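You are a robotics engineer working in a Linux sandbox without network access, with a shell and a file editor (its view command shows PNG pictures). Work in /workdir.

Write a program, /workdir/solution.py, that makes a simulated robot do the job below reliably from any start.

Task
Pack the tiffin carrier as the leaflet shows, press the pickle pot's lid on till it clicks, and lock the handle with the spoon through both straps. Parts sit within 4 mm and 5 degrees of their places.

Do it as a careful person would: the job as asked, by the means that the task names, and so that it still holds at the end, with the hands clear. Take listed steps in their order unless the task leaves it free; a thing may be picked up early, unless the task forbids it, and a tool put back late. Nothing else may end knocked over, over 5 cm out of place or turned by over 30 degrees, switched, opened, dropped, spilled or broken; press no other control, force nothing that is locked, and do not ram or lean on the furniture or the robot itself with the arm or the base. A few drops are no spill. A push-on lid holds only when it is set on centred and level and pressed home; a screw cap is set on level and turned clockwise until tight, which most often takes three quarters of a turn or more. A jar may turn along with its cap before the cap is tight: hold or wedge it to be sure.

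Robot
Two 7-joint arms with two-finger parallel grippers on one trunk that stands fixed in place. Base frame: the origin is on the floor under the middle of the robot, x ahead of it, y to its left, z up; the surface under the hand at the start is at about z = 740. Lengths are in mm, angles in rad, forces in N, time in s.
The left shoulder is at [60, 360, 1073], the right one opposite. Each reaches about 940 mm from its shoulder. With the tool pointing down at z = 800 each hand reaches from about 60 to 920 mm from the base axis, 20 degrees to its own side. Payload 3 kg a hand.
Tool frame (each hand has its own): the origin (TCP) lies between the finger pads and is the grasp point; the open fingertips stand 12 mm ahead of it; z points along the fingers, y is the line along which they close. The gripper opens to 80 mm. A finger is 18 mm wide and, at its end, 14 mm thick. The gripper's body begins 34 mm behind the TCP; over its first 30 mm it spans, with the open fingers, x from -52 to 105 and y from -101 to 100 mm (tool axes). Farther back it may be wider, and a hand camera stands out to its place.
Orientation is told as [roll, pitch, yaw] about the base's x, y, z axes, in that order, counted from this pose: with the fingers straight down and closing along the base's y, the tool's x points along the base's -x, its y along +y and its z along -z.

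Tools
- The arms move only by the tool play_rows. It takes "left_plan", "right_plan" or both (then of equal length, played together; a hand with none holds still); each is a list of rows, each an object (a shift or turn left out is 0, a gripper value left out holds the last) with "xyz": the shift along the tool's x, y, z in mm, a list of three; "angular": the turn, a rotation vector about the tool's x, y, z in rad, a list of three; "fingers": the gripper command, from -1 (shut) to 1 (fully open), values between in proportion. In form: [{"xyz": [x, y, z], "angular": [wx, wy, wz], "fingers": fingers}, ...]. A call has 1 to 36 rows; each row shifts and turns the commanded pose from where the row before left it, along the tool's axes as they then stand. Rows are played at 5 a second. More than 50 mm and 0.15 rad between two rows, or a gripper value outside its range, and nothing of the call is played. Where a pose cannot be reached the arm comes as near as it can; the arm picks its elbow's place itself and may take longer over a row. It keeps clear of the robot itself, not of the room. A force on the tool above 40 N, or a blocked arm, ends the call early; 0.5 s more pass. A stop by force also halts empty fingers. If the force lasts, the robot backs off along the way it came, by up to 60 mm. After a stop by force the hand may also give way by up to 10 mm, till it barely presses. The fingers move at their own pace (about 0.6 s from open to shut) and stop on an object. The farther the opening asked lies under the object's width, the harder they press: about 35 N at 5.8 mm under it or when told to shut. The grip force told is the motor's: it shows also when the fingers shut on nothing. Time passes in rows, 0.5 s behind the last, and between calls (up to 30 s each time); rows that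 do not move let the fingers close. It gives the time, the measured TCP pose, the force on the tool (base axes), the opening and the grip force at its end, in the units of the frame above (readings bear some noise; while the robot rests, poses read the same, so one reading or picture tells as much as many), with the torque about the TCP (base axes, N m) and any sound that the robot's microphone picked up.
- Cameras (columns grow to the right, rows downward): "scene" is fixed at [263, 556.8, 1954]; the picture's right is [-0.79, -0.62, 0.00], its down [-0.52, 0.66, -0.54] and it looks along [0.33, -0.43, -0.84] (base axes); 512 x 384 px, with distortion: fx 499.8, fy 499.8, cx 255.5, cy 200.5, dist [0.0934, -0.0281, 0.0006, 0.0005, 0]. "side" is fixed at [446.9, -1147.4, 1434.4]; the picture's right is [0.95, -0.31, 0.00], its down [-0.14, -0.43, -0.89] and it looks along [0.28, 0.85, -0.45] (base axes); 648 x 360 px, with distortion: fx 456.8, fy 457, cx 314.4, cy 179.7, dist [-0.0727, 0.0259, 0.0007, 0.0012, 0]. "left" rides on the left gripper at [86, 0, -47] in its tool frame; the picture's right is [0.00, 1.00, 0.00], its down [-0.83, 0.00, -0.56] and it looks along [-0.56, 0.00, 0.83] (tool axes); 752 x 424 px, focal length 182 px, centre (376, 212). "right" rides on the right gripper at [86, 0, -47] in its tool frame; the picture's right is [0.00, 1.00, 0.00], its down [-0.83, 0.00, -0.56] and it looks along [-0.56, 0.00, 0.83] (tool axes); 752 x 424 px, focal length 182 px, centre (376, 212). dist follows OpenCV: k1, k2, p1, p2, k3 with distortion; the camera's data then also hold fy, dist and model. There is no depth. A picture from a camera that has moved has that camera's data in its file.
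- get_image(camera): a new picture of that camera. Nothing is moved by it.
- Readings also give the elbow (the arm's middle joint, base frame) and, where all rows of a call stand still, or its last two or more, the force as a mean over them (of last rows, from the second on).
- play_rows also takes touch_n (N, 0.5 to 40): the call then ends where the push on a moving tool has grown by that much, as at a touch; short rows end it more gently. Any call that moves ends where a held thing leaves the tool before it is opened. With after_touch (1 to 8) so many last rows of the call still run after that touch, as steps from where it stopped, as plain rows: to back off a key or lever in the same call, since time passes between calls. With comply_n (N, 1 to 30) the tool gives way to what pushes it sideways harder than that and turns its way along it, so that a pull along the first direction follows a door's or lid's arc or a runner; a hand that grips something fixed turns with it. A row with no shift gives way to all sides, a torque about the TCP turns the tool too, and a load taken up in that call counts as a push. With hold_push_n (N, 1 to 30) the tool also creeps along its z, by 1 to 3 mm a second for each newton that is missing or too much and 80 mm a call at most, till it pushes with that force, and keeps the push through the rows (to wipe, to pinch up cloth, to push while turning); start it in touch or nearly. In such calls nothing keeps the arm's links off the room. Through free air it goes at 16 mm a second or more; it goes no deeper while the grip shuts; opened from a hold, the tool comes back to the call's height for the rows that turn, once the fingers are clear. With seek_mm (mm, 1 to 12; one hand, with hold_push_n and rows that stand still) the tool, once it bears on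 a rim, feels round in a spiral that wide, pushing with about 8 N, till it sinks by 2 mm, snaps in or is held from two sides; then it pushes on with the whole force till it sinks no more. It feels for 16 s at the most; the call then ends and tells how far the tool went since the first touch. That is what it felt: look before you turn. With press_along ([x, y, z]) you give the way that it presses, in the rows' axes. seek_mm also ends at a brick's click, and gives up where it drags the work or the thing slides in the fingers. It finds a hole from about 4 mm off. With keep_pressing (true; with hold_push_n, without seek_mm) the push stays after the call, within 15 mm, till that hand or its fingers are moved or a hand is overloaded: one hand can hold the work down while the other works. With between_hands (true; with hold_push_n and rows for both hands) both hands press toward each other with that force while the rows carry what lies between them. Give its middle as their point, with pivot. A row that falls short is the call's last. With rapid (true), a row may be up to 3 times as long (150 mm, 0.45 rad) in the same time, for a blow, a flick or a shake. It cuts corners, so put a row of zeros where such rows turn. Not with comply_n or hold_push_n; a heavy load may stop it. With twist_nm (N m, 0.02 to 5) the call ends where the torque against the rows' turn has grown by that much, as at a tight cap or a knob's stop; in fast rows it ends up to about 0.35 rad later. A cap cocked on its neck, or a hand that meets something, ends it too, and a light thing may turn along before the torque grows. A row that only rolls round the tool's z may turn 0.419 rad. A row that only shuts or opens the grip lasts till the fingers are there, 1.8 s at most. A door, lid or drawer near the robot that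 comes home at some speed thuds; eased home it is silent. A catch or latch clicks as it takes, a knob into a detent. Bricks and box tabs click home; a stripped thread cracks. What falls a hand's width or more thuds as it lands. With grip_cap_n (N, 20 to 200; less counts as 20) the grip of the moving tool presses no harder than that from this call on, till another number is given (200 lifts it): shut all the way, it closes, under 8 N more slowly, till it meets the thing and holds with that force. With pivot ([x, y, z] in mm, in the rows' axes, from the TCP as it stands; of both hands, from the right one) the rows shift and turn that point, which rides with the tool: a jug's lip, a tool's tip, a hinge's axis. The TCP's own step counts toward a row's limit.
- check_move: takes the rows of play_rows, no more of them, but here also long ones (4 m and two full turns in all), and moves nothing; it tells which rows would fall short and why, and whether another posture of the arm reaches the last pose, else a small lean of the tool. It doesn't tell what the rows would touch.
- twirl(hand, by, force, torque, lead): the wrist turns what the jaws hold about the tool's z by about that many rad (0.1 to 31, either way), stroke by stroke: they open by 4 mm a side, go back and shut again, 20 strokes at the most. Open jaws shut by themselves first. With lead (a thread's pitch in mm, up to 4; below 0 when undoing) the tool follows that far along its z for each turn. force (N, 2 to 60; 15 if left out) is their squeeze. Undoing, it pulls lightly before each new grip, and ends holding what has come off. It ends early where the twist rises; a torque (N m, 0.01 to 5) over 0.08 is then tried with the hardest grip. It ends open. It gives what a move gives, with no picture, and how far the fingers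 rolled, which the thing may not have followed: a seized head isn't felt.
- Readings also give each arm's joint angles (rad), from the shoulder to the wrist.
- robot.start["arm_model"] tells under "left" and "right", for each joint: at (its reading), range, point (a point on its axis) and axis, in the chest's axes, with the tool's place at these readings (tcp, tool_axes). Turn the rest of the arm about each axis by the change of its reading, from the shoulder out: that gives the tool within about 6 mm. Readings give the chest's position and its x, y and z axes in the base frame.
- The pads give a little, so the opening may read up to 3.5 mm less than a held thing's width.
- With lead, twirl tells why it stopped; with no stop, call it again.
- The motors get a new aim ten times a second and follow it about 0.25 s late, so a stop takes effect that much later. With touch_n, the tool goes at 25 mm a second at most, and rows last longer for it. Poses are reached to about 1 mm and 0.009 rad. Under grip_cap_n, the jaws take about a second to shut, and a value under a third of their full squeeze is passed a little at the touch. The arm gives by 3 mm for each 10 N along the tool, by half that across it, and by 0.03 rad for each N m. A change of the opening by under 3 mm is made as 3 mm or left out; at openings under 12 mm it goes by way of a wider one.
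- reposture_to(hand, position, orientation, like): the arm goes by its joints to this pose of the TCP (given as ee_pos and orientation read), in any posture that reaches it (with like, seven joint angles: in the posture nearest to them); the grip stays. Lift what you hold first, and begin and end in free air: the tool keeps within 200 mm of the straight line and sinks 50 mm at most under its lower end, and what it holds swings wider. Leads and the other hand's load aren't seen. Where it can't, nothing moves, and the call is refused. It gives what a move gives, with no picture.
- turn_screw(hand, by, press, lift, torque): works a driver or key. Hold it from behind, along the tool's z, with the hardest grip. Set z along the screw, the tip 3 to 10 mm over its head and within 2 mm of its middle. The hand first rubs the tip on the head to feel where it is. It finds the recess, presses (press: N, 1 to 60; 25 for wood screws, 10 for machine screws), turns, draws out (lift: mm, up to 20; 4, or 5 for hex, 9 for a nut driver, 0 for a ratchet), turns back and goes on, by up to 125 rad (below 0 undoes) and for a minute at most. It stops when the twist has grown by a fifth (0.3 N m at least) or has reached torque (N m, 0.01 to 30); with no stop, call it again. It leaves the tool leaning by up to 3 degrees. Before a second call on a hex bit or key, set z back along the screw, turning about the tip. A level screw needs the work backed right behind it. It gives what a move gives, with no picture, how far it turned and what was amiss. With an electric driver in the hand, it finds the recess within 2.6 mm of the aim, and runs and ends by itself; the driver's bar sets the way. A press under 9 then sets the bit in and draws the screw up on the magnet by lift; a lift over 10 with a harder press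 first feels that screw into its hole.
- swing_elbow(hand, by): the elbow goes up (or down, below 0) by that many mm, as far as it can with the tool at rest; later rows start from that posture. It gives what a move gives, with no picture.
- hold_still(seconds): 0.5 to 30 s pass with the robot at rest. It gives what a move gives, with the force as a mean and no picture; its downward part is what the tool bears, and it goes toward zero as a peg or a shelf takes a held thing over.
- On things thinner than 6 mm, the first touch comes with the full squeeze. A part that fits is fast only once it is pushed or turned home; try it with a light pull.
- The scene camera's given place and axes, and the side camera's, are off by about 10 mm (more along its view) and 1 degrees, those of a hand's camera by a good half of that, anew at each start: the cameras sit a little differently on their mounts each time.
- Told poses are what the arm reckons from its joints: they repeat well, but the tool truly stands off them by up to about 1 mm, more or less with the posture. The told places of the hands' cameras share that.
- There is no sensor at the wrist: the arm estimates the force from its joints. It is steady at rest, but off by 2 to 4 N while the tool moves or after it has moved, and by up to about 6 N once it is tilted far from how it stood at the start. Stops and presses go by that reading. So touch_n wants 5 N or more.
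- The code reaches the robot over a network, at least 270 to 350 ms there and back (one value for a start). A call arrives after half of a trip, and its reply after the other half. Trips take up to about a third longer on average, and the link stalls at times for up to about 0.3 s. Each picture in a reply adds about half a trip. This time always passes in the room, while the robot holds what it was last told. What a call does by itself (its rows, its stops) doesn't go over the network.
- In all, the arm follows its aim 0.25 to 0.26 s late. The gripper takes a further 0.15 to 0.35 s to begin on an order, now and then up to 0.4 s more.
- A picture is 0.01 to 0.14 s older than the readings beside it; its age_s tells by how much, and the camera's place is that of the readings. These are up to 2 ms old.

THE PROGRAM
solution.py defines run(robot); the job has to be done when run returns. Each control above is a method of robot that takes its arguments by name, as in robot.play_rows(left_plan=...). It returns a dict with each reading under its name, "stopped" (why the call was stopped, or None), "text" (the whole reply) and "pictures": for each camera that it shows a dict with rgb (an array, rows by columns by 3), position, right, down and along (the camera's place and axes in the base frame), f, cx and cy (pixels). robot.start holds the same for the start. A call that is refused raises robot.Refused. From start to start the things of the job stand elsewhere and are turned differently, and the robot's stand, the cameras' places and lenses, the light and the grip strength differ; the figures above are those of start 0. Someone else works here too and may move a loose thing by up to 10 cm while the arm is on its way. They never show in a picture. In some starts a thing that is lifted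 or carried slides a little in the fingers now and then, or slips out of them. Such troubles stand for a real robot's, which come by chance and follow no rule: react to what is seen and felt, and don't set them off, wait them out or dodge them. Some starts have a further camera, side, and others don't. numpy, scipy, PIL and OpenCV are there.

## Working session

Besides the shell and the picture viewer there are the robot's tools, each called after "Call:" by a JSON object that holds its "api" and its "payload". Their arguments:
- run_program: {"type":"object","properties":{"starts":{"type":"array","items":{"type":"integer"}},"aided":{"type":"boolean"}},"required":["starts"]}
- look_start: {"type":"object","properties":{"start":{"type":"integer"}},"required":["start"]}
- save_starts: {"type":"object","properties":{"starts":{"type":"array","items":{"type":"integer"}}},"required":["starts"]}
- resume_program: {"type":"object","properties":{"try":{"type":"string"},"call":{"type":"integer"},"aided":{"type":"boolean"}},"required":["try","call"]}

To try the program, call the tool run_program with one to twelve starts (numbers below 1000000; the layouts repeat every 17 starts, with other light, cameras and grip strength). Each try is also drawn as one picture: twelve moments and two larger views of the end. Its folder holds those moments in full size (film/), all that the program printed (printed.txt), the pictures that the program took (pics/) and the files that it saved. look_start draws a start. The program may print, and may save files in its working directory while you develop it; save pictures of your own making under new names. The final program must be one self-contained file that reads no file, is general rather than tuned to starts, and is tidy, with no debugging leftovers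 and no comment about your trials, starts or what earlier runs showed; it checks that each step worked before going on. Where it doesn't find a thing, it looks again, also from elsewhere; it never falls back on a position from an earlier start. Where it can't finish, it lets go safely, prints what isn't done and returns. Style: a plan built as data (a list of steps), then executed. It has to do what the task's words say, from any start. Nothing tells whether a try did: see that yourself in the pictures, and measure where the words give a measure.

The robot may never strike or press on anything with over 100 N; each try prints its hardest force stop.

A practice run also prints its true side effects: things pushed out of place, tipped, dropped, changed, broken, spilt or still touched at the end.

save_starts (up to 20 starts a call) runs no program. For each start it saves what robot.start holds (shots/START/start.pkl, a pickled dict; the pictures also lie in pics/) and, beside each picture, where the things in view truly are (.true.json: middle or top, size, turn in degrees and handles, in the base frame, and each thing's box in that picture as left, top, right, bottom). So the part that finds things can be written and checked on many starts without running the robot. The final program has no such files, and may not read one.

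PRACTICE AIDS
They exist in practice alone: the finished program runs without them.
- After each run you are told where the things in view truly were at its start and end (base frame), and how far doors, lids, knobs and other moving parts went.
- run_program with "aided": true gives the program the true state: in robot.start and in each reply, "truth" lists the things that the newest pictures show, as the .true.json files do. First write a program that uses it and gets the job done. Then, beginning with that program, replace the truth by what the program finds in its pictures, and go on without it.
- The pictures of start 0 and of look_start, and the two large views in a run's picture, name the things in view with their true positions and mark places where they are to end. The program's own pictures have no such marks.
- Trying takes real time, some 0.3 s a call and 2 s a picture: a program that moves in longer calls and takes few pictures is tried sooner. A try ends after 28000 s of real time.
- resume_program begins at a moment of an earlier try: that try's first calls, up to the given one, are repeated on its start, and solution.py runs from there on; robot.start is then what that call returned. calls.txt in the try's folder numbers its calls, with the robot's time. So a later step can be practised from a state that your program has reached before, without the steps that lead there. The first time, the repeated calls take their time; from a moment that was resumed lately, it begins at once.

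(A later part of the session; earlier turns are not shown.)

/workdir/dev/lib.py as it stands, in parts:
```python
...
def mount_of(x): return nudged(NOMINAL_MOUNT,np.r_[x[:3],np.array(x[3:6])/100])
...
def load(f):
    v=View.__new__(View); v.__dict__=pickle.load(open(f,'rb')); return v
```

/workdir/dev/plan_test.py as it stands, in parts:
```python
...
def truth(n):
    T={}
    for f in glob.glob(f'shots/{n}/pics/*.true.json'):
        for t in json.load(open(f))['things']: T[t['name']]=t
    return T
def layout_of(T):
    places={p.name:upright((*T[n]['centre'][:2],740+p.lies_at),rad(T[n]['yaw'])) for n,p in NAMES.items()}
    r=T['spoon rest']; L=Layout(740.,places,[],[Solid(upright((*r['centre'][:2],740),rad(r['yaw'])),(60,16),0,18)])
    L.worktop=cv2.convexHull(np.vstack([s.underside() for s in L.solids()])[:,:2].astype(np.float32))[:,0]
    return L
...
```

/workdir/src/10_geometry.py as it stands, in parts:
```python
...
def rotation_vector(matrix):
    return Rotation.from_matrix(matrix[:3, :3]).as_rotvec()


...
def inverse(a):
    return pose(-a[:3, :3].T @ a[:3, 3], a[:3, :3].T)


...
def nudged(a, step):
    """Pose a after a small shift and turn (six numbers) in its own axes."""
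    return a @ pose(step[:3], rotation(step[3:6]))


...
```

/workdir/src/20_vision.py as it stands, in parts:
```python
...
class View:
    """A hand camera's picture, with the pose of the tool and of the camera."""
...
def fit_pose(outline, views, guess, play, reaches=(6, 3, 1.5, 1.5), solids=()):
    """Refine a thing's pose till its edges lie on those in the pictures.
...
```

```bash
cd /workdir && cat src/50_planning.py dev/plan_test.py dev/lib.py dev/x_common.py dev/build.py dev/meas.py dev/lay.py
```

```text
# ---------------------------------------------------------------- room for the hands

def balls(radius, xs, ys, zs):
    centres = box_corners(xs, ys, zs)
    return np.column_stack([centres, np.full(len(centres), radius)])


HAND = np.vstack([balls(12, (-10, 10), np.linspace(-91, 91, 11), (-46, -70)),
                  balls(16, (-12, 12), np.linspace(-87, 87, 8), (-94,)),
                  balls(10, (-46,), (-8, 8), (-51, -68)),
                  balls(20, (92,), (0,), (-60,)), balls(9, (66,), (0,), (-72,)), balls(9, (46,), (0,), (-81,)),
                  balls(48, (0,), (0,), (-150, -200)), balls(25, (0,), (-68, 68), (-132,))])


def finger_balls(opening):
    half = opening / 2
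    return np.vstack([balls(7, (-3, 3), (-half - y, half + y), (z,)) for y, z in ((7.3, 3.5), (11, -8), (19, -22))])


def placed(shape, tools):
    """Balls of a shape in the tool's frame, for an array of tool poses."""
    centres = np.einsum("nij,kj->nki", tools[:, :3, :3], shape[:, :3]) + tools[:, None, :3, 3]
    return centres, shape[:, 3]


def arm_balls(arm, tools):
    """Balls that cover hand, wrist and forearm."""
    centres, radii = placed(HAND, tools)
    wrist = arm.wrist(tools)
    forearm = wrist[:, None] + np.array([0, 80, 160, 240])[:, None] * unit(arm.shoulder - wrist)[:, None]
    return np.concatenate([centres, forearm], 1), np.r_[radii, 68, 60, 55, 55]


def clearance(centres, radii, solids, table=None):
    """For each pose, the least distance of its balls from the solids (and the table)."""
    least = np.full(len(centres), 200.0)
    if table is not None:
        least = np.minimum(least, (centres[..., 2] - radii - table).min(1))
    for solid in solids:
        least = np.minimum(least, (solid.distance(centres) - radii).min(1))
    return least


def shortfall(margin, least, ample):
    """No cost with an ample margin, more the smaller it is, and no way under the least."""
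    return np.where(margin < least, np.inf, 8 * (np.maximum(ample - margin, 0) / (ample - least)) ** 2)


def within_reach(arm, tool, spare=8.0):
    """The pose, drawn toward the shoulder as far as it must be."""
    for _ in range(2):
        lack = max(spare - arm.spare_reach(tool), 0)
        tool = shifted(tool, lack * unit((arm.shoulder - arm.wrist(tool)) * (1, 1, 0)))
    return tool


def turned_copies(place, turns):
    return np.array([place @ upright((0, 0, 0), 2 * np.pi * k / turns) for k in range(turns)])


def best_stance(arm, grip, places, opening, around, under, table, rise):
    """Of a part's equivalent poses, the one in which the arm holds it best, and the cost.

    The fingers may touch the solids under the part, but not those around it.
    The arm must also reach the pose that lies rise higher.
    """
    tools = places @ grip
    raised = tools.copy()
    raised[:, 2, 3] += rise
    cost = (shortfall(np.minimum(arm.spare_reach(tools), arm.spare_reach(raised)), 8, 45)
            + shortfall(arm.wrist_turn(tools)[1], 0.3, 0.7) + 0.1 * arm.wrist_turn(tools)[0] ** 2)
    able = np.isfinite(cost)
    if able.any():
        room = np.minimum(clearance(*arm_balls(arm, tools[able]), around + under, table),
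                          clearance(*placed(finger_balls(opening), tools[able]), around))
        cost[able] += shortfall(room, 4, 22)
    best = cost.argmin()
    return places[best], cost[best]


@dataclass
class Transfer:
    """How an arm takes a part from one pose to another."""
    arm: Arm
    grip: np.ndarray
    source: np.ndarray
    target: np.ndarray
    cost: float


@dataclass
class Layout:
    """Where things are: the parts by name, the names of those in the frame, and what only stands in the way."""
    table: float
    places: dict
    packed: list = field(default_factory=list)
    fixtures: list = field(default_factory=list)
    worktop: np.ndarray = None

    def changed(self, part, place, packed=False):
        return Layout(self.table, {**self.places, part.name: place}, self.packed + [part.name] * packed,
                      self.fixtures, self.worktop)

    def solids(self, *but):
        names = [part.name for part in but]
        return self.fixtures + [solid.at(self.places[part.name]) for part in [FRAME] + CONTENTS
                                if part.name in self.places and part.name not in names for solid in part.solids]

    def seat(self, part):
        return self.places[FRAME.name] @ part.seat

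    def stack(self):
        return [part for part in CONTENTS if part.name in self.packed and part.turns == ROUND]

    def stance(self, arm, part, grip, place, turns, rise):
        """The best way for the arm to hold the part at a place."""
        in_frame = norm((place - self.places[FRAME.name])[:2, 3]) < 20 and part is not FRAME
        below = self.stack() if in_frame else []
        under = [solid.at(self.places[other.name]) for other in below if other is not part for solid in other.solids]
        under += [solid.at(place) for solid in part.solids]
        if in_frame and part is not SPOON:
            rise = self.table + STRAP_TOP + 12 - place[2, 3]
        places = turned_copies(place, turns)
        if part is SPOON and in_frame:
            places = turned_copies(self.places[FRAME.name], 2) @ part.seat
        return best_stance(arm, grip, places, part.gape, self.solids(part, *below), under, self.table, rise)

    def transfer(self, arms, part, target, turns=None):
        """The best way to bring a part straight to a target, or None."""
        best = None
        for hold, arm in itertools.product(sorted(part.holds, key=lambda hold: hold.cost), arms):
            limit = best.cost if best else np.inf
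            if hold.cost >= limit:
                break
            source, cost = self.stance(arm, part, hold.grip, self.places[part.name], part.turns, 30)
            if hold.cost + cost < limit:
                end, more = self.stance(arm, part, hold.grip, target, turns or part.turns, 30)
                if hold.cost + cost + more < limit:
                    best = Transfer(arm, hold.grip, source, end, hold.cost + cost + more)
        return best

    def free_spots(self, part, margin, step=20):
        """Points of the worktop where the part would stand that far from everything else."""
        radius = max(norm(solid.underside()[:, :2]).max() for solid in part.solids)
        (x0, y0), (x1, y1) = self.worktop.min(0), self.worktop.max(0)
        spots = box_corners(np.arange(x0, x1, step), np.arange(y0, y1, step), (self.table,))
        spots = spots[[cv2.pointPolygonTest(self.worktop, (x, y), True) > radius for x, y, _ in spots]]
        room = clearance(spots[:, None], radius, self.solids(part))
        return spots[room > margin], room[room > margin]

    def relay(self, arms, part):
        """A transfer to a free spot from which the part can then be packed, or None."""
        spots, room = self.free_spots(part, 25, 40)
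        here, frame = self.places[part.name][:3, 3], self.places[FRAME.name][:3, 3]
        packer = min(arms, key=lambda arm: norm(arm.shoulder - frame))
        taker = min(arms, key=lambda arm: norm(arm.shoulder - here))
        promise = (sum(np.maximum(norm((spots - arm.shoulder)[:, :2]) - 700, 0) for arm in (packer, taker))
                   + np.maximum(60 - room, 0) + np.maximum(220 - norm(spots - frame), 0) + 0.1 * norm(spots - here))
        best = None
        for spot in spots[np.argsort(promise)[:6]]:
            for yaw in (0,) if part.turns == ROUND else (0, np.pi / 2):
                place = upright(spot, yaw)
                first = self.transfer(arms, part, place)
                second = first and self.changed(part, place).transfer(arms, part, self.seat(part))
                if second and (best is None or first.cost + second.cost + RELAY_COST < best.cost):
                    best, first.cost = first, first.cost + second.cost + RELAY_COST
        return best

    def next_transfer(self, arms, part):
        """The next move toward packing a part, and whether it ends in the frame."""
        direct = self.transfer(arms, part, self.seat(part))
        if part is SPOON or (direct and direct.cost < RELAY_COST + 2):
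            return direct, True
        relay = self.relay(arms, part)
        return (relay, False) if relay and (not direct or relay.cost < direct.cost) else (direct, True)

    def packing_cost(self, arms, limit=np.inf):
        """How awkward it is to pack what is left, with the frame where it stands."""
        layout, total = self, 0.0
        for part in CONTENTS:
            if part.name not in self.packed and total < limit:
                direct = layout.transfer(arms, part, layout.seat(part))
                if part is SPOON:
                    total += 2 * direct.cost if direct else 1000
                else:
                    total += min(direct.cost if direct else np.inf, RELAY_COST + 4 + layout.awkwardness(arms, part))
                layout = layout.changed(part, layout.seat(part), packed=True)
        return total

    def awkwardness(self, arms, part):
        """The cost of taking a part up and of packing it, each in its own best way."""
        return sum(min(300, *(hold.cost + self.stance(arm, part, hold.grip, place, part.turns, 30)[1]
                              for hold in part.holds for arm in arms))
                   for place in (self.places[part.name], self.seat(part)))

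    def frame_move(self, arms):
        """The transfer that brings the frame to where packing is easiest, or None if it may stay."""
        spots, room = self.free_spots(FRAME, 14, 10)
        bowl = carry(self.places[SPOON.name], BOWL_AT * X)
        across = self.places[SPOON.name][:3, 1]
        beside_bowl = spots - bowl - np.clip((spots - bowl) @ across, -90, 90)[:, None] * across
        far = np.sort([norm((spots - arm.shoulder)[:, :2]) for arm in arms], 0)
        promise = (np.maximum(far[0] - 720, 0) + 0.5 * np.clip(far[1] - 740, 0, 120) + np.maximum(45 - room, 0)
                   + 3 * np.maximum(112 - norm(beside_bowl[:, :2]), 0)
                   + 0.05 * norm(spots - self.places[FRAME.name][:3, 3]))
        best, limit = None, self.packing_cost(arms) - RELAY_COST / 2
        for _ in range(min(7, len(spots))):
            spot = spots[promise.argmin()]
            promise = promise + 1000 * (norm(spots - spot) < 28)
            for yaw in rad(np.array([90, 70, 110])):
                move = self.transfer(arms, FRAME, upright(spot, yaw))
                if move:
                    cost = move.cost + self.changed(FRAME, move.target).packing_cost(arms, limit - move.cost)
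                    if cost < limit:
                        best, limit = move, cost
        return best


RELAY_COST = 10.0


exec(open('/workdir/dev/lib.py').read())
NAMES={'tiffin frame':FRAME,'chicken rice tin':RICE,'curry tin':CURRY,'salad tin':SALAD,'pickle pot':POT,'pickle pot lid':POT_LID,'tiffin lid':LID,'tiffin handle':HANDLE,'tiffin spoon':SPOON}
class Fake:
    def __init__(s,n): s.start=pickle.load(open(f'shots/{n}/start.pkl','rb'))
def truth(n):
    T={}
    for f in glob.glob(f'shots/{n}/pics/*.true.json'):
        for t in json.load(open(f))['things']: T[t['name']]=t
    return T
def layout_of(T):
    places={p.name:upright((*T[n]['centre'][:2],740+p.lies_at),rad(T[n]['yaw'])) for n,p in NAMES.items()}
    r=T['spoon rest']; L=Layout(740.,places,[],[Solid(upright((*r['centre'][:2],740),rad(r['yaw'])),(60,16),0,18)])
    L.worktop=cv2.convexHull(np.vstack([s.underside() for s in L.solids()])[:,:2].astype(np.float32))[:,0]
    return L
if __name__=='__main__':
  for n in range(17):
    rb=Fake(n); arms=[Arm(rb,'left'),Arm(rb,'right')]; L=layout_of(truth(n)); t=time.time()
    m=L.frame_move(arms); t=time.time()-t
    f=L.places['frame']; s=f'{n} {t:.0f}s frame {f[0,3]:.0f},{f[1,3]:.0f}'
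    lean=lambda g:round(np.degrees(np.arcsin(g[2,0])))
    if m: L=L.changed(FRAME,m.target); f=m.target; s+=f' -> {f[0,3]:.0f},{f[1,3]:.0f},{np.degrees(yaw_of(f))%180:.0f} {m.arm.name[0]}{lean(m.grip)} {m.cost:.0f}'
    for p in CONTENTS:
        for k in range(2):
            tr,d=L.next_transfer(arms,p)
            if not tr: s+=f' | {p.name} NONE'; break
            s+=f' | {p.name.split()[0] if p is not POT_LID else "plid"} {tr.arm.name[0]}{lean(tr.grip)} {tr.cost:.0f}'+('' if d else ' relay')
            if d: break
            L=L.changed(p,tr.target)
        L=L.changed(p,L.seat(p),True)
    print(s,flush=True)
import glob,pickle,sys,time,json
for _f in sorted(glob.glob('/workdir/src/*.py')):
    exec(compile(open(_f).read(),_f,'exec'))
np.set_printoptions(precision=3,suppress=True,linewidth=200)
def mount_of(x): return nudged(NOMINAL_MOUNT,np.r_[x[:3],np.array(x[3:6])/100])
def rect(v,T,xr,yr,k,gamma=0.7,grid=10):
    A,B=np.meshgrid(np.arange(*xr,1/k),np.arange(yr[1],yr[0],-1/k))
    uv=v.project(carry(T,np.stack([A,B,0*A],-1)))
    im=sample(v.rgb,uv)[:,:,::-1]
    im=np.ascontiguousarray((255*(im/255.)**gamma).astype(np.uint8))
    if grid:
        for x in np.arange(np.ceil(xr[0]/grid)*grid,xr[1],grid):
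            c=int(round((x-xr[0])*k)); im[::6,c]=(0,255,0) if x else (0,0,255); cv2.putText(im,'%g'%x,(c+1,10),0,0.33,(0,255,255),1)
        for y in np.arange(np.ceil(yr[0]/grid)*grid,yr[1],grid):
            c=min(int(round((yr[1]-y)*k)),im.shape[0]-1); im[c,::6]=(0,255,0) if y else (0,0,255); cv2.putText(im,'%g'%y,(0,c-1),0,0.33,(0,255,255),1)
    return im
def tile(ims,cols,out='/workdir/view/a.png'):
    h=max(i.shape[0] for i in ims); w=max(i.shape[1] for i in ims); rows=(len(ims)+cols-1)//cols
    M=np.zeros((rows*h,cols*w,3),np.uint8)
    for k,i in enumerate(ims): M[k//cols*h:k//cols*h+i.shape[0],k%cols*w:k%cols*w+i.shape[1]]=i
    cv2.imwrite(out,M)
def load(f):
    v=View.__new__(View); v.__dict__=pickle.load(open(f,'rb')); return v
import pickle
np.set_printoptions(precision=2,suppress=True,linewidth=200)
LOG=open('log.txt','w')
def log(*a): print(*a,file=LOG,flush=True)
def look_pose(target,dist,yaw,elev):
    T=tool_pose((0,0,0),yaw,np.pi/2-CAMERA_DIP-elev); C=T@NOMINAL_MOUNT
    return shifted(T,np.array(target,float)-dist*C[:3,2]-C[:3,3])
def keep(v,name):
    v.layers={}; pickle.dump(v.__dict__,open(name+'.pkl','wb'))
def calib(arm):
    views=[]; s=arm.side
    for (x,y,z,yaw,lean) in [(600,200,1080,0,0),(700,250,1020,-60,0),(650,100,1030,0,-20),(640,230,1020,60,0),(560,300,1020,0,20),(690,200,1030,-90,-20)]:
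        arm.move(tool_pose((x,s*y,z),s*rad(yaw),rad(lean))); views.append(arm.look())
    m,pairs=calibrate_mount(views); arm.mount=m
    log(arm.name,len(pairs),(inverse(NOMINAL_MOUNT)@m)[:3,3],100*rotation_vector(inverse(NOMINAL_MOUNT)@m))
    return views
def park(arm): arm.move(tool_pose((420,arm.side*450,1080)))
import glob,sys
# build.py [extra files...]  -> solution.py
s=''.join(open(f).read() for f in sorted(glob.glob('/workdir/src/*.py')))
for f in sys.argv[1:]: s+='\n'+open(f).read()
open('/workdir/solution.py','w').write(s.rstrip('\n')+'\n')
exec(open('/workdir/dev/lib.py').read())
cal=pickle.load(open('dev/cal006.pkl','rb'))
def V(name,run='004_start7',s=7):
    r=pickle.load(open(f'runs/{run}/{name}.pkl','rb'))['pictures']; h=list(r)[0]
    return View(r[h],mount_of(cal[s,h]))
def pfit(views,model,p0,free,reaches=(4,2,1.5,1.5),verbose=True):
    """model(p,view)->list of Edges in base frame"""
    p=dict(p0)
    for reach in reaches:
        H=[]
        for v in views:
            cov=v.cover()
            H.append([find_edges(v,e,reach,cov) for e in model(p,v)])
        def res(x):
            q=dict(p); q.update(zip(free,x)); o=[]
            for v,hs in zip(views,H):
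                for e,(i,uv,n,t) in zip(model(q,v),hs):
                    o.append(t*np.nan_to_num(((v.project(e.points[i])-uv)*n).sum(1)))
            return np.concatenate(o)
        x=np.array([p[k] for k in free],float)
        for it in range(6):
            r=res(x); J=np.array([(res(x+1e-3*e)-r)/1e-3 for e in np.eye(len(x))]).T; w=1/(1+(r/(.25*reach))**2)
            x=x-np.linalg.solve(J.T@(J*w[:,None])+1e-3*np.eye(len(x)),J.T@(w*r))
        p.update(zip(free,x))
    if verbose: print({k:round(float(p[k]),2) for k in free},'med',np.median(np.abs(r[r!=0])).round(2),(r!=0).mean().round(2))
    return p
def overlay(v,edges,k=4,pad=15):
    uv=np.vstack([v.project(e.points) for e in edges]); uv=uv[np.isfinite(uv).all(1)]
    lo=np.clip(uv.min(0)-pad,0,None).astype(int); hi=np.clip(uv.max(0)+pad,0,(751,423)).astype(int)
    im=cv2.resize(v.rgb[lo[1]:hi[1],lo[0]:hi[0],::-1],None,fx=k,fy=k,interpolation=cv2.INTER_CUBIC)
    for q in uv:
        q=((q-lo+.5)*k-.5).round().astype(int)
        if 0<=q[0]<im.shape[1]-1 and 0<=q[1]<im.shape[0]-1: im[q[1]:q[1]+2,q[0]:q[0]+2]=(0,255,0)
    return np.ascontiguousarray(im[::-1,::-1])
import json,glob,pickle
for s in range(17):
    T={}
    for c in ['scene','left','right','side']:
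        try: j=json.load(open(f'shots/{s}/pics/000_{c}.true.json'))
        except: continue
        for t in j['things']: T[t['name']]=t
    d=pickle.load(open(f'shots/{s}/start.pkl','rb')); P=d['pictures']
    print('---',s,d['left_ee_pos'],d['right_ee_pos'],d['chest position'],d['chest axes'][0],[ (c,round(P[c]['f'],1)) for c in P], P['scene']['position'])
    print('   ',' | '.join(f"{n.replace('tiffin ','').replace('pickle ','').replace(' tin','')} {t['centre'][0]:.0f},{t['centre'][1]:.0f},{t['foot_top_z'][0]:.0f} y{t['yaw']:.0f}" for n,t in T.items()))
    sz={n:tuple(t['size']) for n,t in T.items()}
    if s==0: s0=sz
    elif sz!=s0: print('   sizes',{n:v for n,v in sz.items() if s0.get(n)!=v})
```

```bash
cd /workdir && python3 dev/lay.py && cat shots/0/pics/000_scene.true.json | head -80
```

```text
--- 0 [494.0, 269.9, 1016.4] [665.2, -217.8, 1095.3] [0.1, -0.0, 1073.0] [1.0, -0.0002, 0.0] [('scene', 499.8), ('right', 182.5), ('left', 182.5), ('side', 456.8)] [ 263.   556.8 1954. ]
    frame 831,-1,740 y-177 | chicken rice 651,153,740 y-88 | curry 831,-208,740 y103 | salad 846,207,740 y78 | pot 746,353,740 y118 | lid 661,-288,740 y-31 | handle 830,-376,740 y74 | spoon 653,-28,756 y-75 | pot lid 656,379,740 y-33 | spoon rest 653,-28,740 y-75
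--- 1 [567.8, 380.1, 1071.4] [623.1, -171.7, 1092.8] [-0.1, -0.1, 1072.9] [1.0, -0.0002, 0.0] [('scene', 523.4), ('right', 182.5), ('left', 182.5), ('side', 456.8)] [  83.8  887.2 2331.8]
    frame 814,30,740 y44 | chicken rice 664,269,740 y-92 | curry 808,-133,740 y179 | salad 825,257,740 y-179 | pot 683,490,740 y-124 | lid 612,-159,740 y-90 | handle 720,-372,740 y-80 | spoon 605,94,756 y-110 | pot lid 589,429,740 y-44 | spoon rest 605,94,740 y-110
--- 2 [613.1, 166.3, 1018.8] [547.3, -251.9, 1074.6] [0.2, 0.0, 1073.0] [1.0, -0.0002, 0.0] [('scene', 373.4), ('right', 182.5), ('left', 182.5), ('side', 456.8)] [ 709.3 -605.4 1656.8]
    frame 802,-85,740 y-75 | chicken rice 676,281,740 y-172 | curry 804,-370,740 y-65 | salad 737,71,740 y177 | pot 791,230,740 y23 | lid 627,-173,740 y-108 | handle 619,-311,740 y11 | spoon 596,22,756 y-101 | pot lid 630,420,740 y-74 | spoon rest 596,22,740 y-101
--- 3 [412.0, 390.5, 1074.6] [409.2, -32.4, 1110.8] [0.2, -0.1, 1073.0] [1.0, 0.0, 0.0] [('scene', 367.3), ('right', 182.5), ('left', 182.5), ('side', 456.8)] [ 562.3  830.4 1571.4]
    frame 751,225,740 y-89 | chicken rice 653,412,740 y-87 | curry 839,6,740 y-26 | salad 808,396,740 y25 | pot 665,519,740 y-1 | lid 614,-17,740 y-80 | handle 760,-194,740 y125 | spoon 609,189,756 y-106 | pot lid 750,573,740 y-47 | spoon rest 609,189,740 y-106
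--- 4 [469.3, 267.6, 1064.0] [651.5, -197.2, 1058.3] [-0.1, -0.2, 1073.2] [1.0, -0.0002, 0.0] [('scene', 523.4), ('right', 182.5), ('left', 182.5), ('side', 429.0)] [ 477.3  835.2 1916.7]
    frame 772,64,740 y-90 | chicken rice 642,296,740 y104 | curry 791,-137,740 y-91 | salad 848,328,740 y-77 | pot 846,468,740 y-64 | lid 627,-119,740 y-166 | handle 659,-332,740 y-72 | spoon 585,98,756 y-76 | pot lid 743,465,740 y8 | spoon rest 585,98,740 y-76
--- 5 [405.8, 62.6, 1075.9] [587.9, -327.2, 1051.9] [0.0, -0.1, 1073.1] [1.0, -0.0002, 0.0] [('scene', 390.8), ('right', 182.5), ('left', 182.5), ('side', 456.8)] [ 458.8  513.8 1579.1]
    frame 775,-163,740 y-8 | chicken rice 652,23,740 y-63 | curry 843,-380,740 y13 | salad 825,30,740 y60 | pot 604,157,740 y-136 | lid 670,-385,740 y-12 | handle 648,-578,740 y160 | spoon 655,-192,756 y-87 | pot lid 685,263,740 y37 | spoon rest 655,-192,740 y-87
--- 6 [627.3, 248.1, 1106.6] [599.9, -270.4, 1007.4] [0.0, -0.0, 1073.0] [1.0, 0.0, 0.0] [('scene', 389.8), ('right', 182.5), ('left', 182.5), ('side', 456.8)] [ 999.1  677.7 1483. ]
    frame 813,85,740 y-96 | chicken rice 581,283,740 y-84 | curry 831,-162,740 y-132 | salad 840,252,740 y-111 | pot 691,276,740 y40 | lid 636,-197,740 y-78 | handle 656,-354,740 y-78 | spoon 627,18,756 y-116 | pot lid 734,414,740 y4 | spoon rest 627,18,740 y-116
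--- 7 [577.3, 322.0, 1073.5] [662.1, -219.5, 1074.5] [-0.0, -0.1, 1073.1] [1.0, -0.0002, 0.0] [('scene', 358.2), ('right', 182.5), ('left', 182.5), ('side', 456.8)] [ 927.8  581.2 1558.9]
    frame 730,1,740 y-57 | chicken rice 658,214,740 y-37 | curry 790,-207,740 y178 | salad 919,189,740 y-147 | pot 846,370,740 y6 | lid 653,-184,740 y3 | handle 639,-367,740 y53 | spoon 584,-2,756 y-79 | pot lid 709,347,740 y91 | spoon rest 584,-2,740 y-79 | leaflet 1010,-138,740 y-101
   sizes {'leaflet': (420.0, 193.0, 265.0)}
--- 8 [553.8, 413.7, 1091.8] [578.5, -124.4, 1096.9] [-0.2, 0.1, 1072.9] [1.0, -0.0002, 0.0] [('scene', 421.9), ('right', 182.5), ('left', 182.5), ('side', 380.3)] [ 322.3 -643.2 1383.6]
    frame 809,120,740 y-46 | chicken rice 626,280,740 y94 | curry 907,-106,740 y-104 | salad 952,286,740 y-91 | pot 776,446,740 y22 | lid 670,-316,740 y147 | handle 815,-334,740 y-65 | spoon 669,-93,756 y-93 | pot lid 679,439,740 y-140 | spoon rest 669,-93,740 y-93
--- 9 [484.1, 261.8, 1099.5] [575.3, -231.2, 1080.8] [-0.1, 0.1, 1073.1] [1.0, -0.0002, 0.0] [('scene', 413.9), ('right', 182.5), ('left', 182.5), ('side', 456.8)] [ 220.6  709.1 1391.2]
    frame 749,50,740 y66 | chicken rice 634,248,740 y124 | curry 797,-173,740 y77 | salad 829,277,740 y-107 | pot 602,460,740 y25 | lid 629,-179,740 y-63 | handle 728,-387,740 y34 | spoon 586,28,756 y-119 | pot lid 801,435,740 y59 | spoon rest 586,28,740 y-119
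--- 10 [568.4, 255.2, 1068.8] [514.8, -219.5, 1090.1] [0.2, 0.0, 1073.1] [1.0, -0.0002, 0.0] [('scene', 381.9), ('right', 182.5), ('left', 182.5), ('side', 456.8)] [ 509.  -667.  1649.2]
    frame 756,14,740 y147 | chicken rice 676,271,740 y82 | curry 807,-190,740 y98 | salad 838,246,740 y-13 | pot 695,158,740 y-98 | lid 639,-206,740 y158 | handle 679,-446,740 y130 | spoon 599,66,756 y-70 | pot lid 819,363,740 y119 | spoon rest 599,66,740 y-70
--- 11 [561.3, 268.5, 1089.9] [530.2, -122.7, 1097.7] [0.2, 0.0, 1073.0] [1.0, -0.0002, 0.0] [('scene', 363.0), ('right', 182.5), ('left', 182.5), ('side', 427.8)] [1077.2 -616.2 1534.6]
    frame 819,104,740 y45 | chicken rice 639,364,740 y105 | curry 750,-137,740 y176 | salad 806,282,740 y-103 | pot 741,516,740 y-30 | lid 595,-100,740 y118 | handle 812,-325,740 y60 | spoon 559,169,756 y-85 | pot lid 676,205,740 y-98 | spoon rest 559,169,740 y-85
--- 12 [482.5, 224.9, 1110.3] [504.1, -158.8, 1060.0] [-0.1, -0.2, 1073.1] [1.0, 0.0, 0.0] [('scene', 371.2), ('right', 182.5), ('left', 182.5), ('side', 378.7)] [1090.6  560.6 1592.7]
    frame 787,135,740 y98 | chicken rice 631,234,740 y-170 | curry 830,-79,740 y-32 | salad 916,312,740 y-8 | pot 825,441,740 y-177 | lid 654,-221,740 y119 | handle 760,-416,740 y136 | spoon 585,27,756 y-110 | pot lid 580,385,740 y40 | spoon rest 585,27,740 y-110
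--- 13 [527.7, 181.0, 1036.7] [568.3, -308.9, 1012.9] [-0.1, 0.1, 1073.0] [1.0, -0.0002, 0.0] [('scene', 386.4), ('right', 182.5), ('left', 182.5), ('side', 456.8)] [ 959.9  611.7 1399.9]
    frame 764,-53,740 y-90 | chicken rice 609,244,740 y-124 | curry 813,-251,740 y-47 | salad 826,257,740 y142 | pot 557,31,740 y-70 | lid 607,-173,740 y-103 | handle 652,-474,740 y177 | spoon 635,37,756 y-99 | pot lid 759,123,740 y161 | spoon rest 635,37,740 y-99
--- 14 [476.5, 235.3, 1049.5] [513.1, -217.2, 1047.1] [-0.1, 0.1, 1073.1] [1.0, -0.0002, 0.0] [('scene', 523.4), ('right', 182.5), ('left', 182.5), ('side', 456.8)] [  61.3 -902.2 2242.8]
    frame 821,43,740 y77 | chicken rice 640,180,740 y146 | curry 826,-179,740 y94 | salad 812,226,740 y110 | pot 782,368,740 y-38 | lid 656,-232,740 y160 | handle 709,-449,740 y90 | spoon 587,-40,756 y-108 | pot lid 626,357,740 y-163 | spoon rest 587,-40,740 y-108
--- 15 [459.0, 289.6, 1092.8] [642.7, -103.0, 1108.1] [0.1, -0.1, 1073.1] [1.0, 0.0, 0.0] [('scene', 432.2), ('right', 182.5), ('left', 182.5), ('side', 453.5)] [ 493.6 -656.7 1415.1]
    frame 821,177,740 y-79 | chicken rice 641,311,740 y-82 | curry 793,0,740 y-52 | salad 812,340,740 y67 | pot 604,440,740 y58 | lid 620,-98,740 y-94 | handle 763,-252,740 y-110 | spoon 628,125,756 y-87 | pot lid 650,546,740 y-90 | spoon rest 628,125,740 y-87
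--- 16 [568.2, 255.1, 1077.0] [494.1, -185.8, 1107.2] [0.2, 0.1, 1073.0] [1.0, 0.0, 0.0] [('scene', 380.3), ('right', 182.5), ('left', 182.5), ('side', 456.8)] [ 477.7  732.4 1549.9]
    frame 725,10,740 y-107 | chicken rice 670,251,740 y92 | curry 812,-325,740 y-49 | salad 832,256,740 y94 | pot 580,403,740 y-144 | lid 598,-190,740 y-91 | handle 621,-304,740 y-11 | spoon 582,4,756 y-92 | pot lid 839,378,740 y11 | spoon rest 582,4,740 y-92
{"time_s": 0.0, "things": [{"name": "tiffin frame", "centre": [831.0, -1.0, 837.0], "size": [124.0, 124.0, 195.0], "yaw": -177.0, "tilt": 0, "foot_top_z": [740.0, 935.0], "box": [202, 148, 248, 218]}, {"name": "chicken rice tin", "centre": [651.0, 153.0, 766.0], "size": [115.0, 115.0, 52.0], "yaw": -88.0, "tilt": 0, "foot_top_z": [740.0, 792.0], "box": [219, 246, 236, 286]}, {"name": "curry tin", "centre": [831.0, -208.0, 766.0], "size": [115.0, 115.0, 52.0], "yaw": 103.0, "tilt": 0, "foot_top_z": [740.0, 792.0], "box": [251, 131, 289, 169]}, {"name": "salad tin", "centre": [846.0, 207.0, 766.0], "size": [115.0, 115.0, 52.0], "yaw": 78.0, "tilt": 0, "foot_top_z": [740.0, 792.0], "box": [150, 220, 195, 265]}, {"name": "pickle pot", "centre": [746.0, 353.0, 754.0], "size": [44.0, 44.0, 28.0], "yaw": 118.0, "tilt": 0, "foot_top_z": [740.0, 768.0], "box": [154, 298, 172, 317]}, {"name": "tiffin lid", "centre": [661.0, -288.0, 754.0], "size": [115.0, 115.0, 28.0], "yaw": -31.0, "tilt": 0, "foot_top_z": [740.0, 768.0], "box": [311, 150, 349, 181]}, {"name": "tiffin handle", "centre": [830.0, -376.0, 765.0], "size": [142.0, 38.0, 50.0], "yaw": 74.0, "tilt": 0, "foot_top_z": [740.0, 790.0], "box": [280, 108, 322, 138]}, {"name": "tiffin spoon", "centre": [653.0, -28.0, 759.0], "size": [200.0, 29.0, 6.0], "yaw": -75.0, "tilt": 0, "foot_top_z": [756.0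, 761.0], "box": [280, 195, 297, 224]}, {"name": "pickle pot lid", "centre": [656.0, 379.0, 746.0], "size": [48.0, 48.0, 11.0], "yaw": -33.0, "tilt": 0, "foot_top_z": [740.0, 751.0], "box": [173, 328, 192, 348]}, {"name": "spoon rest", "centre": [653.0, -28.0, 749.0], "size": [120.0, 32.0, 18.0], "yaw": -75.0, "tilt": 0, "foot_top_z": [740.0, 758.0], "box": [278, 205, 294, 229]}]}
```

View /workdir/start0/pics/000_scene.png

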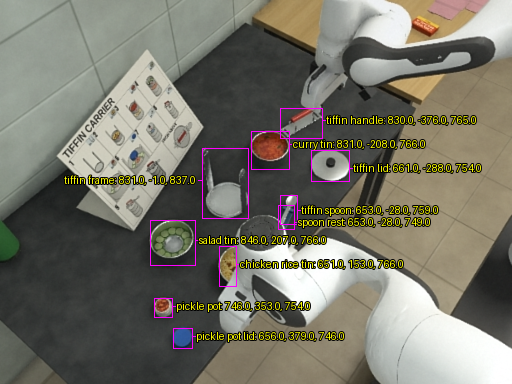

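```bash
cd /workdir && ls runs/006_start0 runs/008_start7 runs/004_start7 && python3 -c "
import pickle
d=pickle.load(open('runs/006_start0/cal.pkl','rb'))
print(type(d), d.keys() if hasattr(d,'keys') else len(d))
for k in d: print(k,type(d[k]),len(d[k]), d[k][0].keys() if hasattr(d[k][0],'keys') else type(d[k][0]))
print(pickle.load(open('dev/cal006.pkl','rb')))
"; cat dev/x1.py
```

```text
runs/004_start7:
calls.txt
f1.pkl
f1.png
f2.pkl
f2.png
f3.pkl
f3.png
f4.pkl
f4.png
f5.pkl
f5.png
f6.pkl
f6.png
film
film.png
h1.pkl
h1.png
h2.pkl
h2.png
h3.pkl
h3.png
h4.pkl
h4.png
h5.pkl
h5.png
h6.pkl
h6.png
l1.pkl
l1.png
l2.pkl
l2.png
p1.pkl
p1.png
p2.pkl
p2.png
p3.pkl
p3.png
pics
printed.txt
s1.pkl
s1.png
s2.pkl
s2.png
s3.pkl
s3.png
solution.py
t1.pkl
t1.png
t2.pkl
t2.png
t3.pkl
t3.png

runs/006_start0:
cal.pkl
calls.txt
film
film.png
pics
printed.txt
solution.py

runs/008_start7:
c1.pkl
c2.pkl
calls.txt
film
film.png
k1.pkl
k2.pkl
log.txt
pics
printed.txt
r1.pkl
r2.pkl
s1.pkl
s2.pkl
s3.pkl
solution.py
<class 'list'> 24
def run(robot):
    L,R=Arm(robot,'left'),Arm(robot,'right')
    park(L); calib(R)
    def v(arm,name,t,d,yaw,el,via=1000):
        T=look_pose(t,d,rad(yaw),rad(el)); a=arm.aim.copy(); a[2,3]=via; b=T.copy(); b[2,3]=via
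        log(name,arm.spare_reach(T),arm.wrist_turn(T),arm.move(a,b,T),arm.reading[arm.name+'_joint angles']); keep(arm.look(),name)
    v(R,'k1',(905,-265,790),150,-11,35)
    v(R,'k2',(905,-265,790),175,10,25)
    v(R,'c1',(790,-207,775),170,10,70)
    v(R,'c2',(790,-207,775),170,20,35)
    park(R); calib(L)
    v(L,'s1',(919,189,760),200,-10,35)
    v(L,'s2',(919,189,770),190,-50,40)
    v(L,'s3',(919,189,770),190,30,40)
    v(L,'r1',(658,214,775),170,-10,40)
    v(L,'r2',(658,214,775),170,-60,60)Traceback (most recent call last):
  File "<string>", line 5, in <module>
    for k in d: print(k,type(d[k]),len(d[k]), d[k][0].keys() if hasattr(d[k][0],'keys') else type(d[k][0]))
                             ~^^^
TypeError: list indices must be integers or slices, not tuple
```

```bash
cd /workdir && tail -25 runs/006_start0/solution.py; python3 -c "
import pickle
d=pickle.load(open('runs/006_start0/cal.pkl','rb'))
print([ (type(x).__name__) for x in d[0]], d[0][0] if isinstance(d[0][0],str) else '', [list(x.keys()) for x in d[0] if hasattr(x,'keys')])
print(pickle.load(open('dev/cal006.pkl','rb')))
"; cat runs/008_start7/calls.txt | head -20; cat dev/chk.py | head -30
```

```text
CAM_P=np.array([86,0,-47.]); 
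_a=np.arctan2(0.5624,0.8269)
CAM_R=np.array([[0,1,0],[-np.cos(_a),0,-np.sin(_a)],[-np.sin(_a),0,np.cos(_a)]]).T
def look(target,dist,yaw,elev):
    """camera looks along heading yaw, elev rad below the horizon"""
    R=down(yaw,elev-(np.pi/2-_a))
    al=R@CAM_R[:,2]
    c=np.array(target,float)-dist*al
    return c-R@CAM_P,R
def run(robot):
    b=Rb(robot)
    D=np.radians
    data=[]
    def snap(h):
        r=robot.get_image(camera=h)
        data.append((h,{k:v for k,v in b.last.items() if k not in('pictures','truth')},r['pictures'][h]))
    b.go('right',[([450,-450,1100],down())])
    for h,s in (('left',1),('right',-1)):
        for (x,y,z,yaw,pit,rol) in [(600,200,1080,0,0,0),(700,250,1020,-60,0,0),(650,100,1030,0,20,0),(640,230,1020,60,0,0),(560,300,1020,0,-20,0),(680,330,1020,0,10,-25),(660,120,1040,0,10,25),(700,200,1030,-90,20,0)]:
            b.go(h,[([x,s*y,z],down(D(s*yaw),D(pit),D(s*rol)))]); snap(h)
        p,R=np.array([450,s*450,1100]),down(0,D(25))
        b.go(h,[(p,R)]); snap(h)
        for f in (0,-1,1):
            b.go(h,[(p,R)]*6,fingers=f); snap(h)
    pickle.dump(data,open('cal.pkl','wb'))
['str', 'dict', 'dict'] left [['stopped', 'text', 'time_s', 'left_ee_pos', 'left_orientation', 'left_wrist_force', 'left_torque', 'left_opening', 'left_grasp_force', 'left_joint angles', 'left_elbow', 'right_ee_pos', 'right_orientation', 'right_wrist_force', 'right_torque', 'right_opening', 'right_grasp_force', 'right_joint angles', 'right_elbow', "left joints allow a turn about the tool's z of", 'chest position', 'chest axes'], ['position', 'right', 'down', 'along', 'f', 'cx', 'cy', 'age_s', 'rgb']]
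{(0, 'left'): array([-2.63375737,  0.3023232 , -5.17852144, -0.29429943,  0.20405488,
        0.45167504]), (0, 'right'): array([-3.11207496, -9.70161924, 11.54657702,  0.26981989, -1.34946871,
        0.72812332]), (3, 'left'): array([ 0.46667641,  3.66501479,  0.66580262,  0.6791221 , -0.098073  ,
        0.81541829]), (3, 'right'): array([ -0.582275  ,   0.13605547, -12.3611683 ,  -1.54750765,
         1.05111967,  -0.08123906]), (6, 'left'): array([-3.69484938,  1.50885256, -4.95715341, -0.23777956,  0.0881104 ,
        1.18435154]), (6, 'right'): array([ 0.91161978,  6.23494941, -1.69476367, -0.52144216,  0.57591718,
        0.3985565 ]), (7, 'left'): array([ 5.21032965, -2.49612655,  1.11690197,  0.03553043, -1.41511105,
        0.81420985]), (7, 'right'): array([ 3.33181653, -0.17906178,  1.29665782, -0.49275406, -0.10515423,
        0.97649533])}
1 2.1 s play_rows
2 3.5 s play_rows
3 3.8 s get_image
4 6.6 s play_rows
5 6.9 s get_image
6 10.3 s play_rows
7 10.7 s get_image
8 14.1 s play_rows
9 14.4 s get_image
10 17.8 s play_rows
11 18.1 s get_image
12 22.6 s play_rows
13 23.0 s get_image
14 30.0 s play_rows
15 30.3 s get_image
16 34.3 s play_rows
17 34.6 s get_image
18 37.8 s play_rows
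19 38.1 s get_image
20 41.7 s play_rows
import sys; sys.path.insert(0,'dev')
from base import *
np.set_printoptions(precision=4,suppress=True,linewidth=200)
data=pickle.load(open('runs/006_start0/cal.pkl','rb'))
st=pickle.load(open('shots/0/start.pkl','rb'))
def fk(m,q):
    p=np.array(m['tcp'],float); R=np.array(m['tool_axes']).T
    for i in range(6,-1,-1):
        a=np.array(m['axis'][i]); a/=np.linalg.norm(a); c=np.array(m['point'][i])
        Q=Rot.from_rotvec(a*(q[i]-m['at'][i])).as_matrix()
        p=c+Q@(p-c); R=Q@R
    return p+[0,0,1073],R
for h,r,pic in data:
    p=np.array(r[h+'_ee_pos']); R=rpy2R(r[h+'_orientation'])
    C=np.array([pic['right'],pic['down'],pic['along']]).T
    t=R.T@(pic['position']-p); w=Rot.from_matrix(R.T@C@CAM_R.T).as_rotvec()
    pf,Rf=fk(st['arm_model'][h],r[h+'_joint angles'])
    Rc=C@CAM_R.T; pc=pic['position']-Rc@CAM_P
    print(h,t.round(1),w,'| fk-cam',(pf-pc).round(1),Rot.from_matrix(Rf@Rc.T).as_rotvec(),'| cam tcp',pc.round(1),R2rpy(Rc),r[h+'_opening'])
```

```bash
cd /workdir && cat > dev/fit_test.py <<'EOF'
exec(open('/workdir/dev/plan_test.py').read().split("if __name__")[0])
cal=pickle.load(open('dev/cal006.pkl','rb'))
def survey(s):
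    d=pickle.load(open(f'runs/006_start{s}/cal.pkl','rb'))
    return {h:[View(p,mount_of(cal[s,h]),r[h+'_opening']) for hh,r,p in d if hh==h][:8] for h in ('left','right')}
if __name__=='__main__':
  rng=np.random.default_rng(0)
  for s in (0,3,6,7):
    S=survey(s); L=layout_of(truth(s))
    for p in [FRAME]+CONTENTS:
        P=L.places[p.name]; h='left' if P[1,3]>0 else 'right'
        g=nudged(P,np.r_[rng.normal(0,2,2),0,0,0,rng.normal(0,.03)])
        t=time.time()
        f=fit_pose(p.outline,S[h],g,(8,8,3,0,0,0 if p.turns==ROUND else .1),solids=[])
        d=inverse(P)@f.place
        print(s,p.name,h,(f.place-P)[:3,3].round(1),np.degrees(rotation_vector(d)).round(1),round(f.share,2),f.count,round(time.time()-t,2))
EOF
python3 dev/fit_test.py
```

```text
0 frame right [ 1.4  0.8 -0.7] [0.  0.  0.3] 0.7 1420 0.38
0 rice tin left [-0.   1.4  0. ] [0.  0.  0.6] 0.99 1419 0.17
0 curry tin right [ 3.4  1.  -1.3] [ 0.   0.  -1.2] 0.51 727 0.04
0 salad tin left [0.5 0.7 0.1] [0.  0.  0.1] 0.98 1365 0.04
0 pickle pot left [-0.2  1.2 -0.5] [ 0.   0.  -2.1] 0.93 780 0.04
0 pot lid left [ 0.4  1.4 -0.6] [ 0.   0.  -0.5] 0.86 476 0.05
0 tiffin lid right [0.7 1.2 1.8] [ 0.   0.  -0.2] 0.85 751 0.04
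0 handle right [0.9 0.9 2.3] [ 0.   0.  -0.3] 0.78 1388 0.13
0 spoon right [1.4 0.7 2.4] [ 0.   0.  -0.4] 0.78 907 0.07
3 frame left [ 1.4  1.5 -0.3] [ 0.   0.  -0.3] 0.83 1991 0.3
3 rice tin left [0.9 1.1 0.4] [ 0.   0.  -0.3] 0.95 1276 0.04
3 curry tin left [1.6 1.3 0.6] [0.  0.  0.6] 0.94 1134 0.04
3 salad tin left [1.  0.6 0.4] [0.  0.  1.3] 0.91 1213 0.04
3 pickle pot left [ 1.6  0.8 -0.4] [0.  0.  2.6] 0.56 349 0.04
3 pot lid left [ 1.5  1.1 -0.4] [0.  0.  0.5] 0.74 304 0.03
3 tiffin lid right [ 0.2 -1.   1. ] [0.  0.  3.4] 1.0 797 0.15
3 handle right [-0.5 -0.5  1.4] [ 0.   0.  -0.2] 0.99 1571 0.11
3 spoon left [1.8 1.5 0.4] [0.  0.  0.5] 1.0 1252 0.07
6 frame left [ 0.8 -2.2 -3.5] [ 0.  0. -0.] 0.8 1794 0.3
6 rice tin left [ 0.7 -1.3 -0.6] [ 0.   0.  -1.1] 0.99 1425 0.04
6 curry tin right [-0.6 -0.2  1. ] [0. 0. 3.] 0.99 1430 0.15
6 salad tin left [ 0.8 -1.7 -0.5] [ 0.   0.  -0.4] 0.97 1319 0.04
6 pickle pot left [ 1.6 -1.3 -1.4] [0.  0.  1.1] 0.68 592 0.04
6 pot lid left [ 1.6 -1.2 -1. ] [0.  0.  1.2] 0.81 441 0.04
6 tiffin lid right [-0.8 -0.4  1.2] [0.  0.  3.1] 1.0 883 0.04
6 handle right [-0.8 -0.1  0.9] [ 0.   0.  -0.4] 0.97 1640 0.11
6 spoon left [ 0.3 -1.1 -0.9] [0.  0.  0.3] 1.0 1159 0.07
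7 frame left [-0.5  0.9 -0.3] [ 0.   0.  -0.3] 0.91 1991 0.3
7 rice tin left [-0.4  0.2 -0.1] [0. 0. 1.] 1.0 1435 0.04
7 curry tin right [0.6 0.1 0.3] [0.  0.  2.9] 0.98 1388 0.16
7 salad tin left [-0.6  0.9  0.4] [ 0.   0.  -0.7] 0.97 1390 0.04
7 pickle pot left [ 0.3  1.2 -0.5] [0.  0.  1.8] 0.75 627 0.04
7 pot lid left [-0.7  0.7 -0.5] [ 0.   0.  -2.3] 0.81 444 0.04
7 tiffin lid right [0.5 0.6 0.6] [0.  0.  1.7] 1.0 881 0.04
7 handle right [0.3 1.  0.6] [0.  0.  0.2] 0.99 1605 0.11
7 spoon right [0.3 0.7 0.5] [ 0.   0.  -0.4] 1.0 1131 0.07
```

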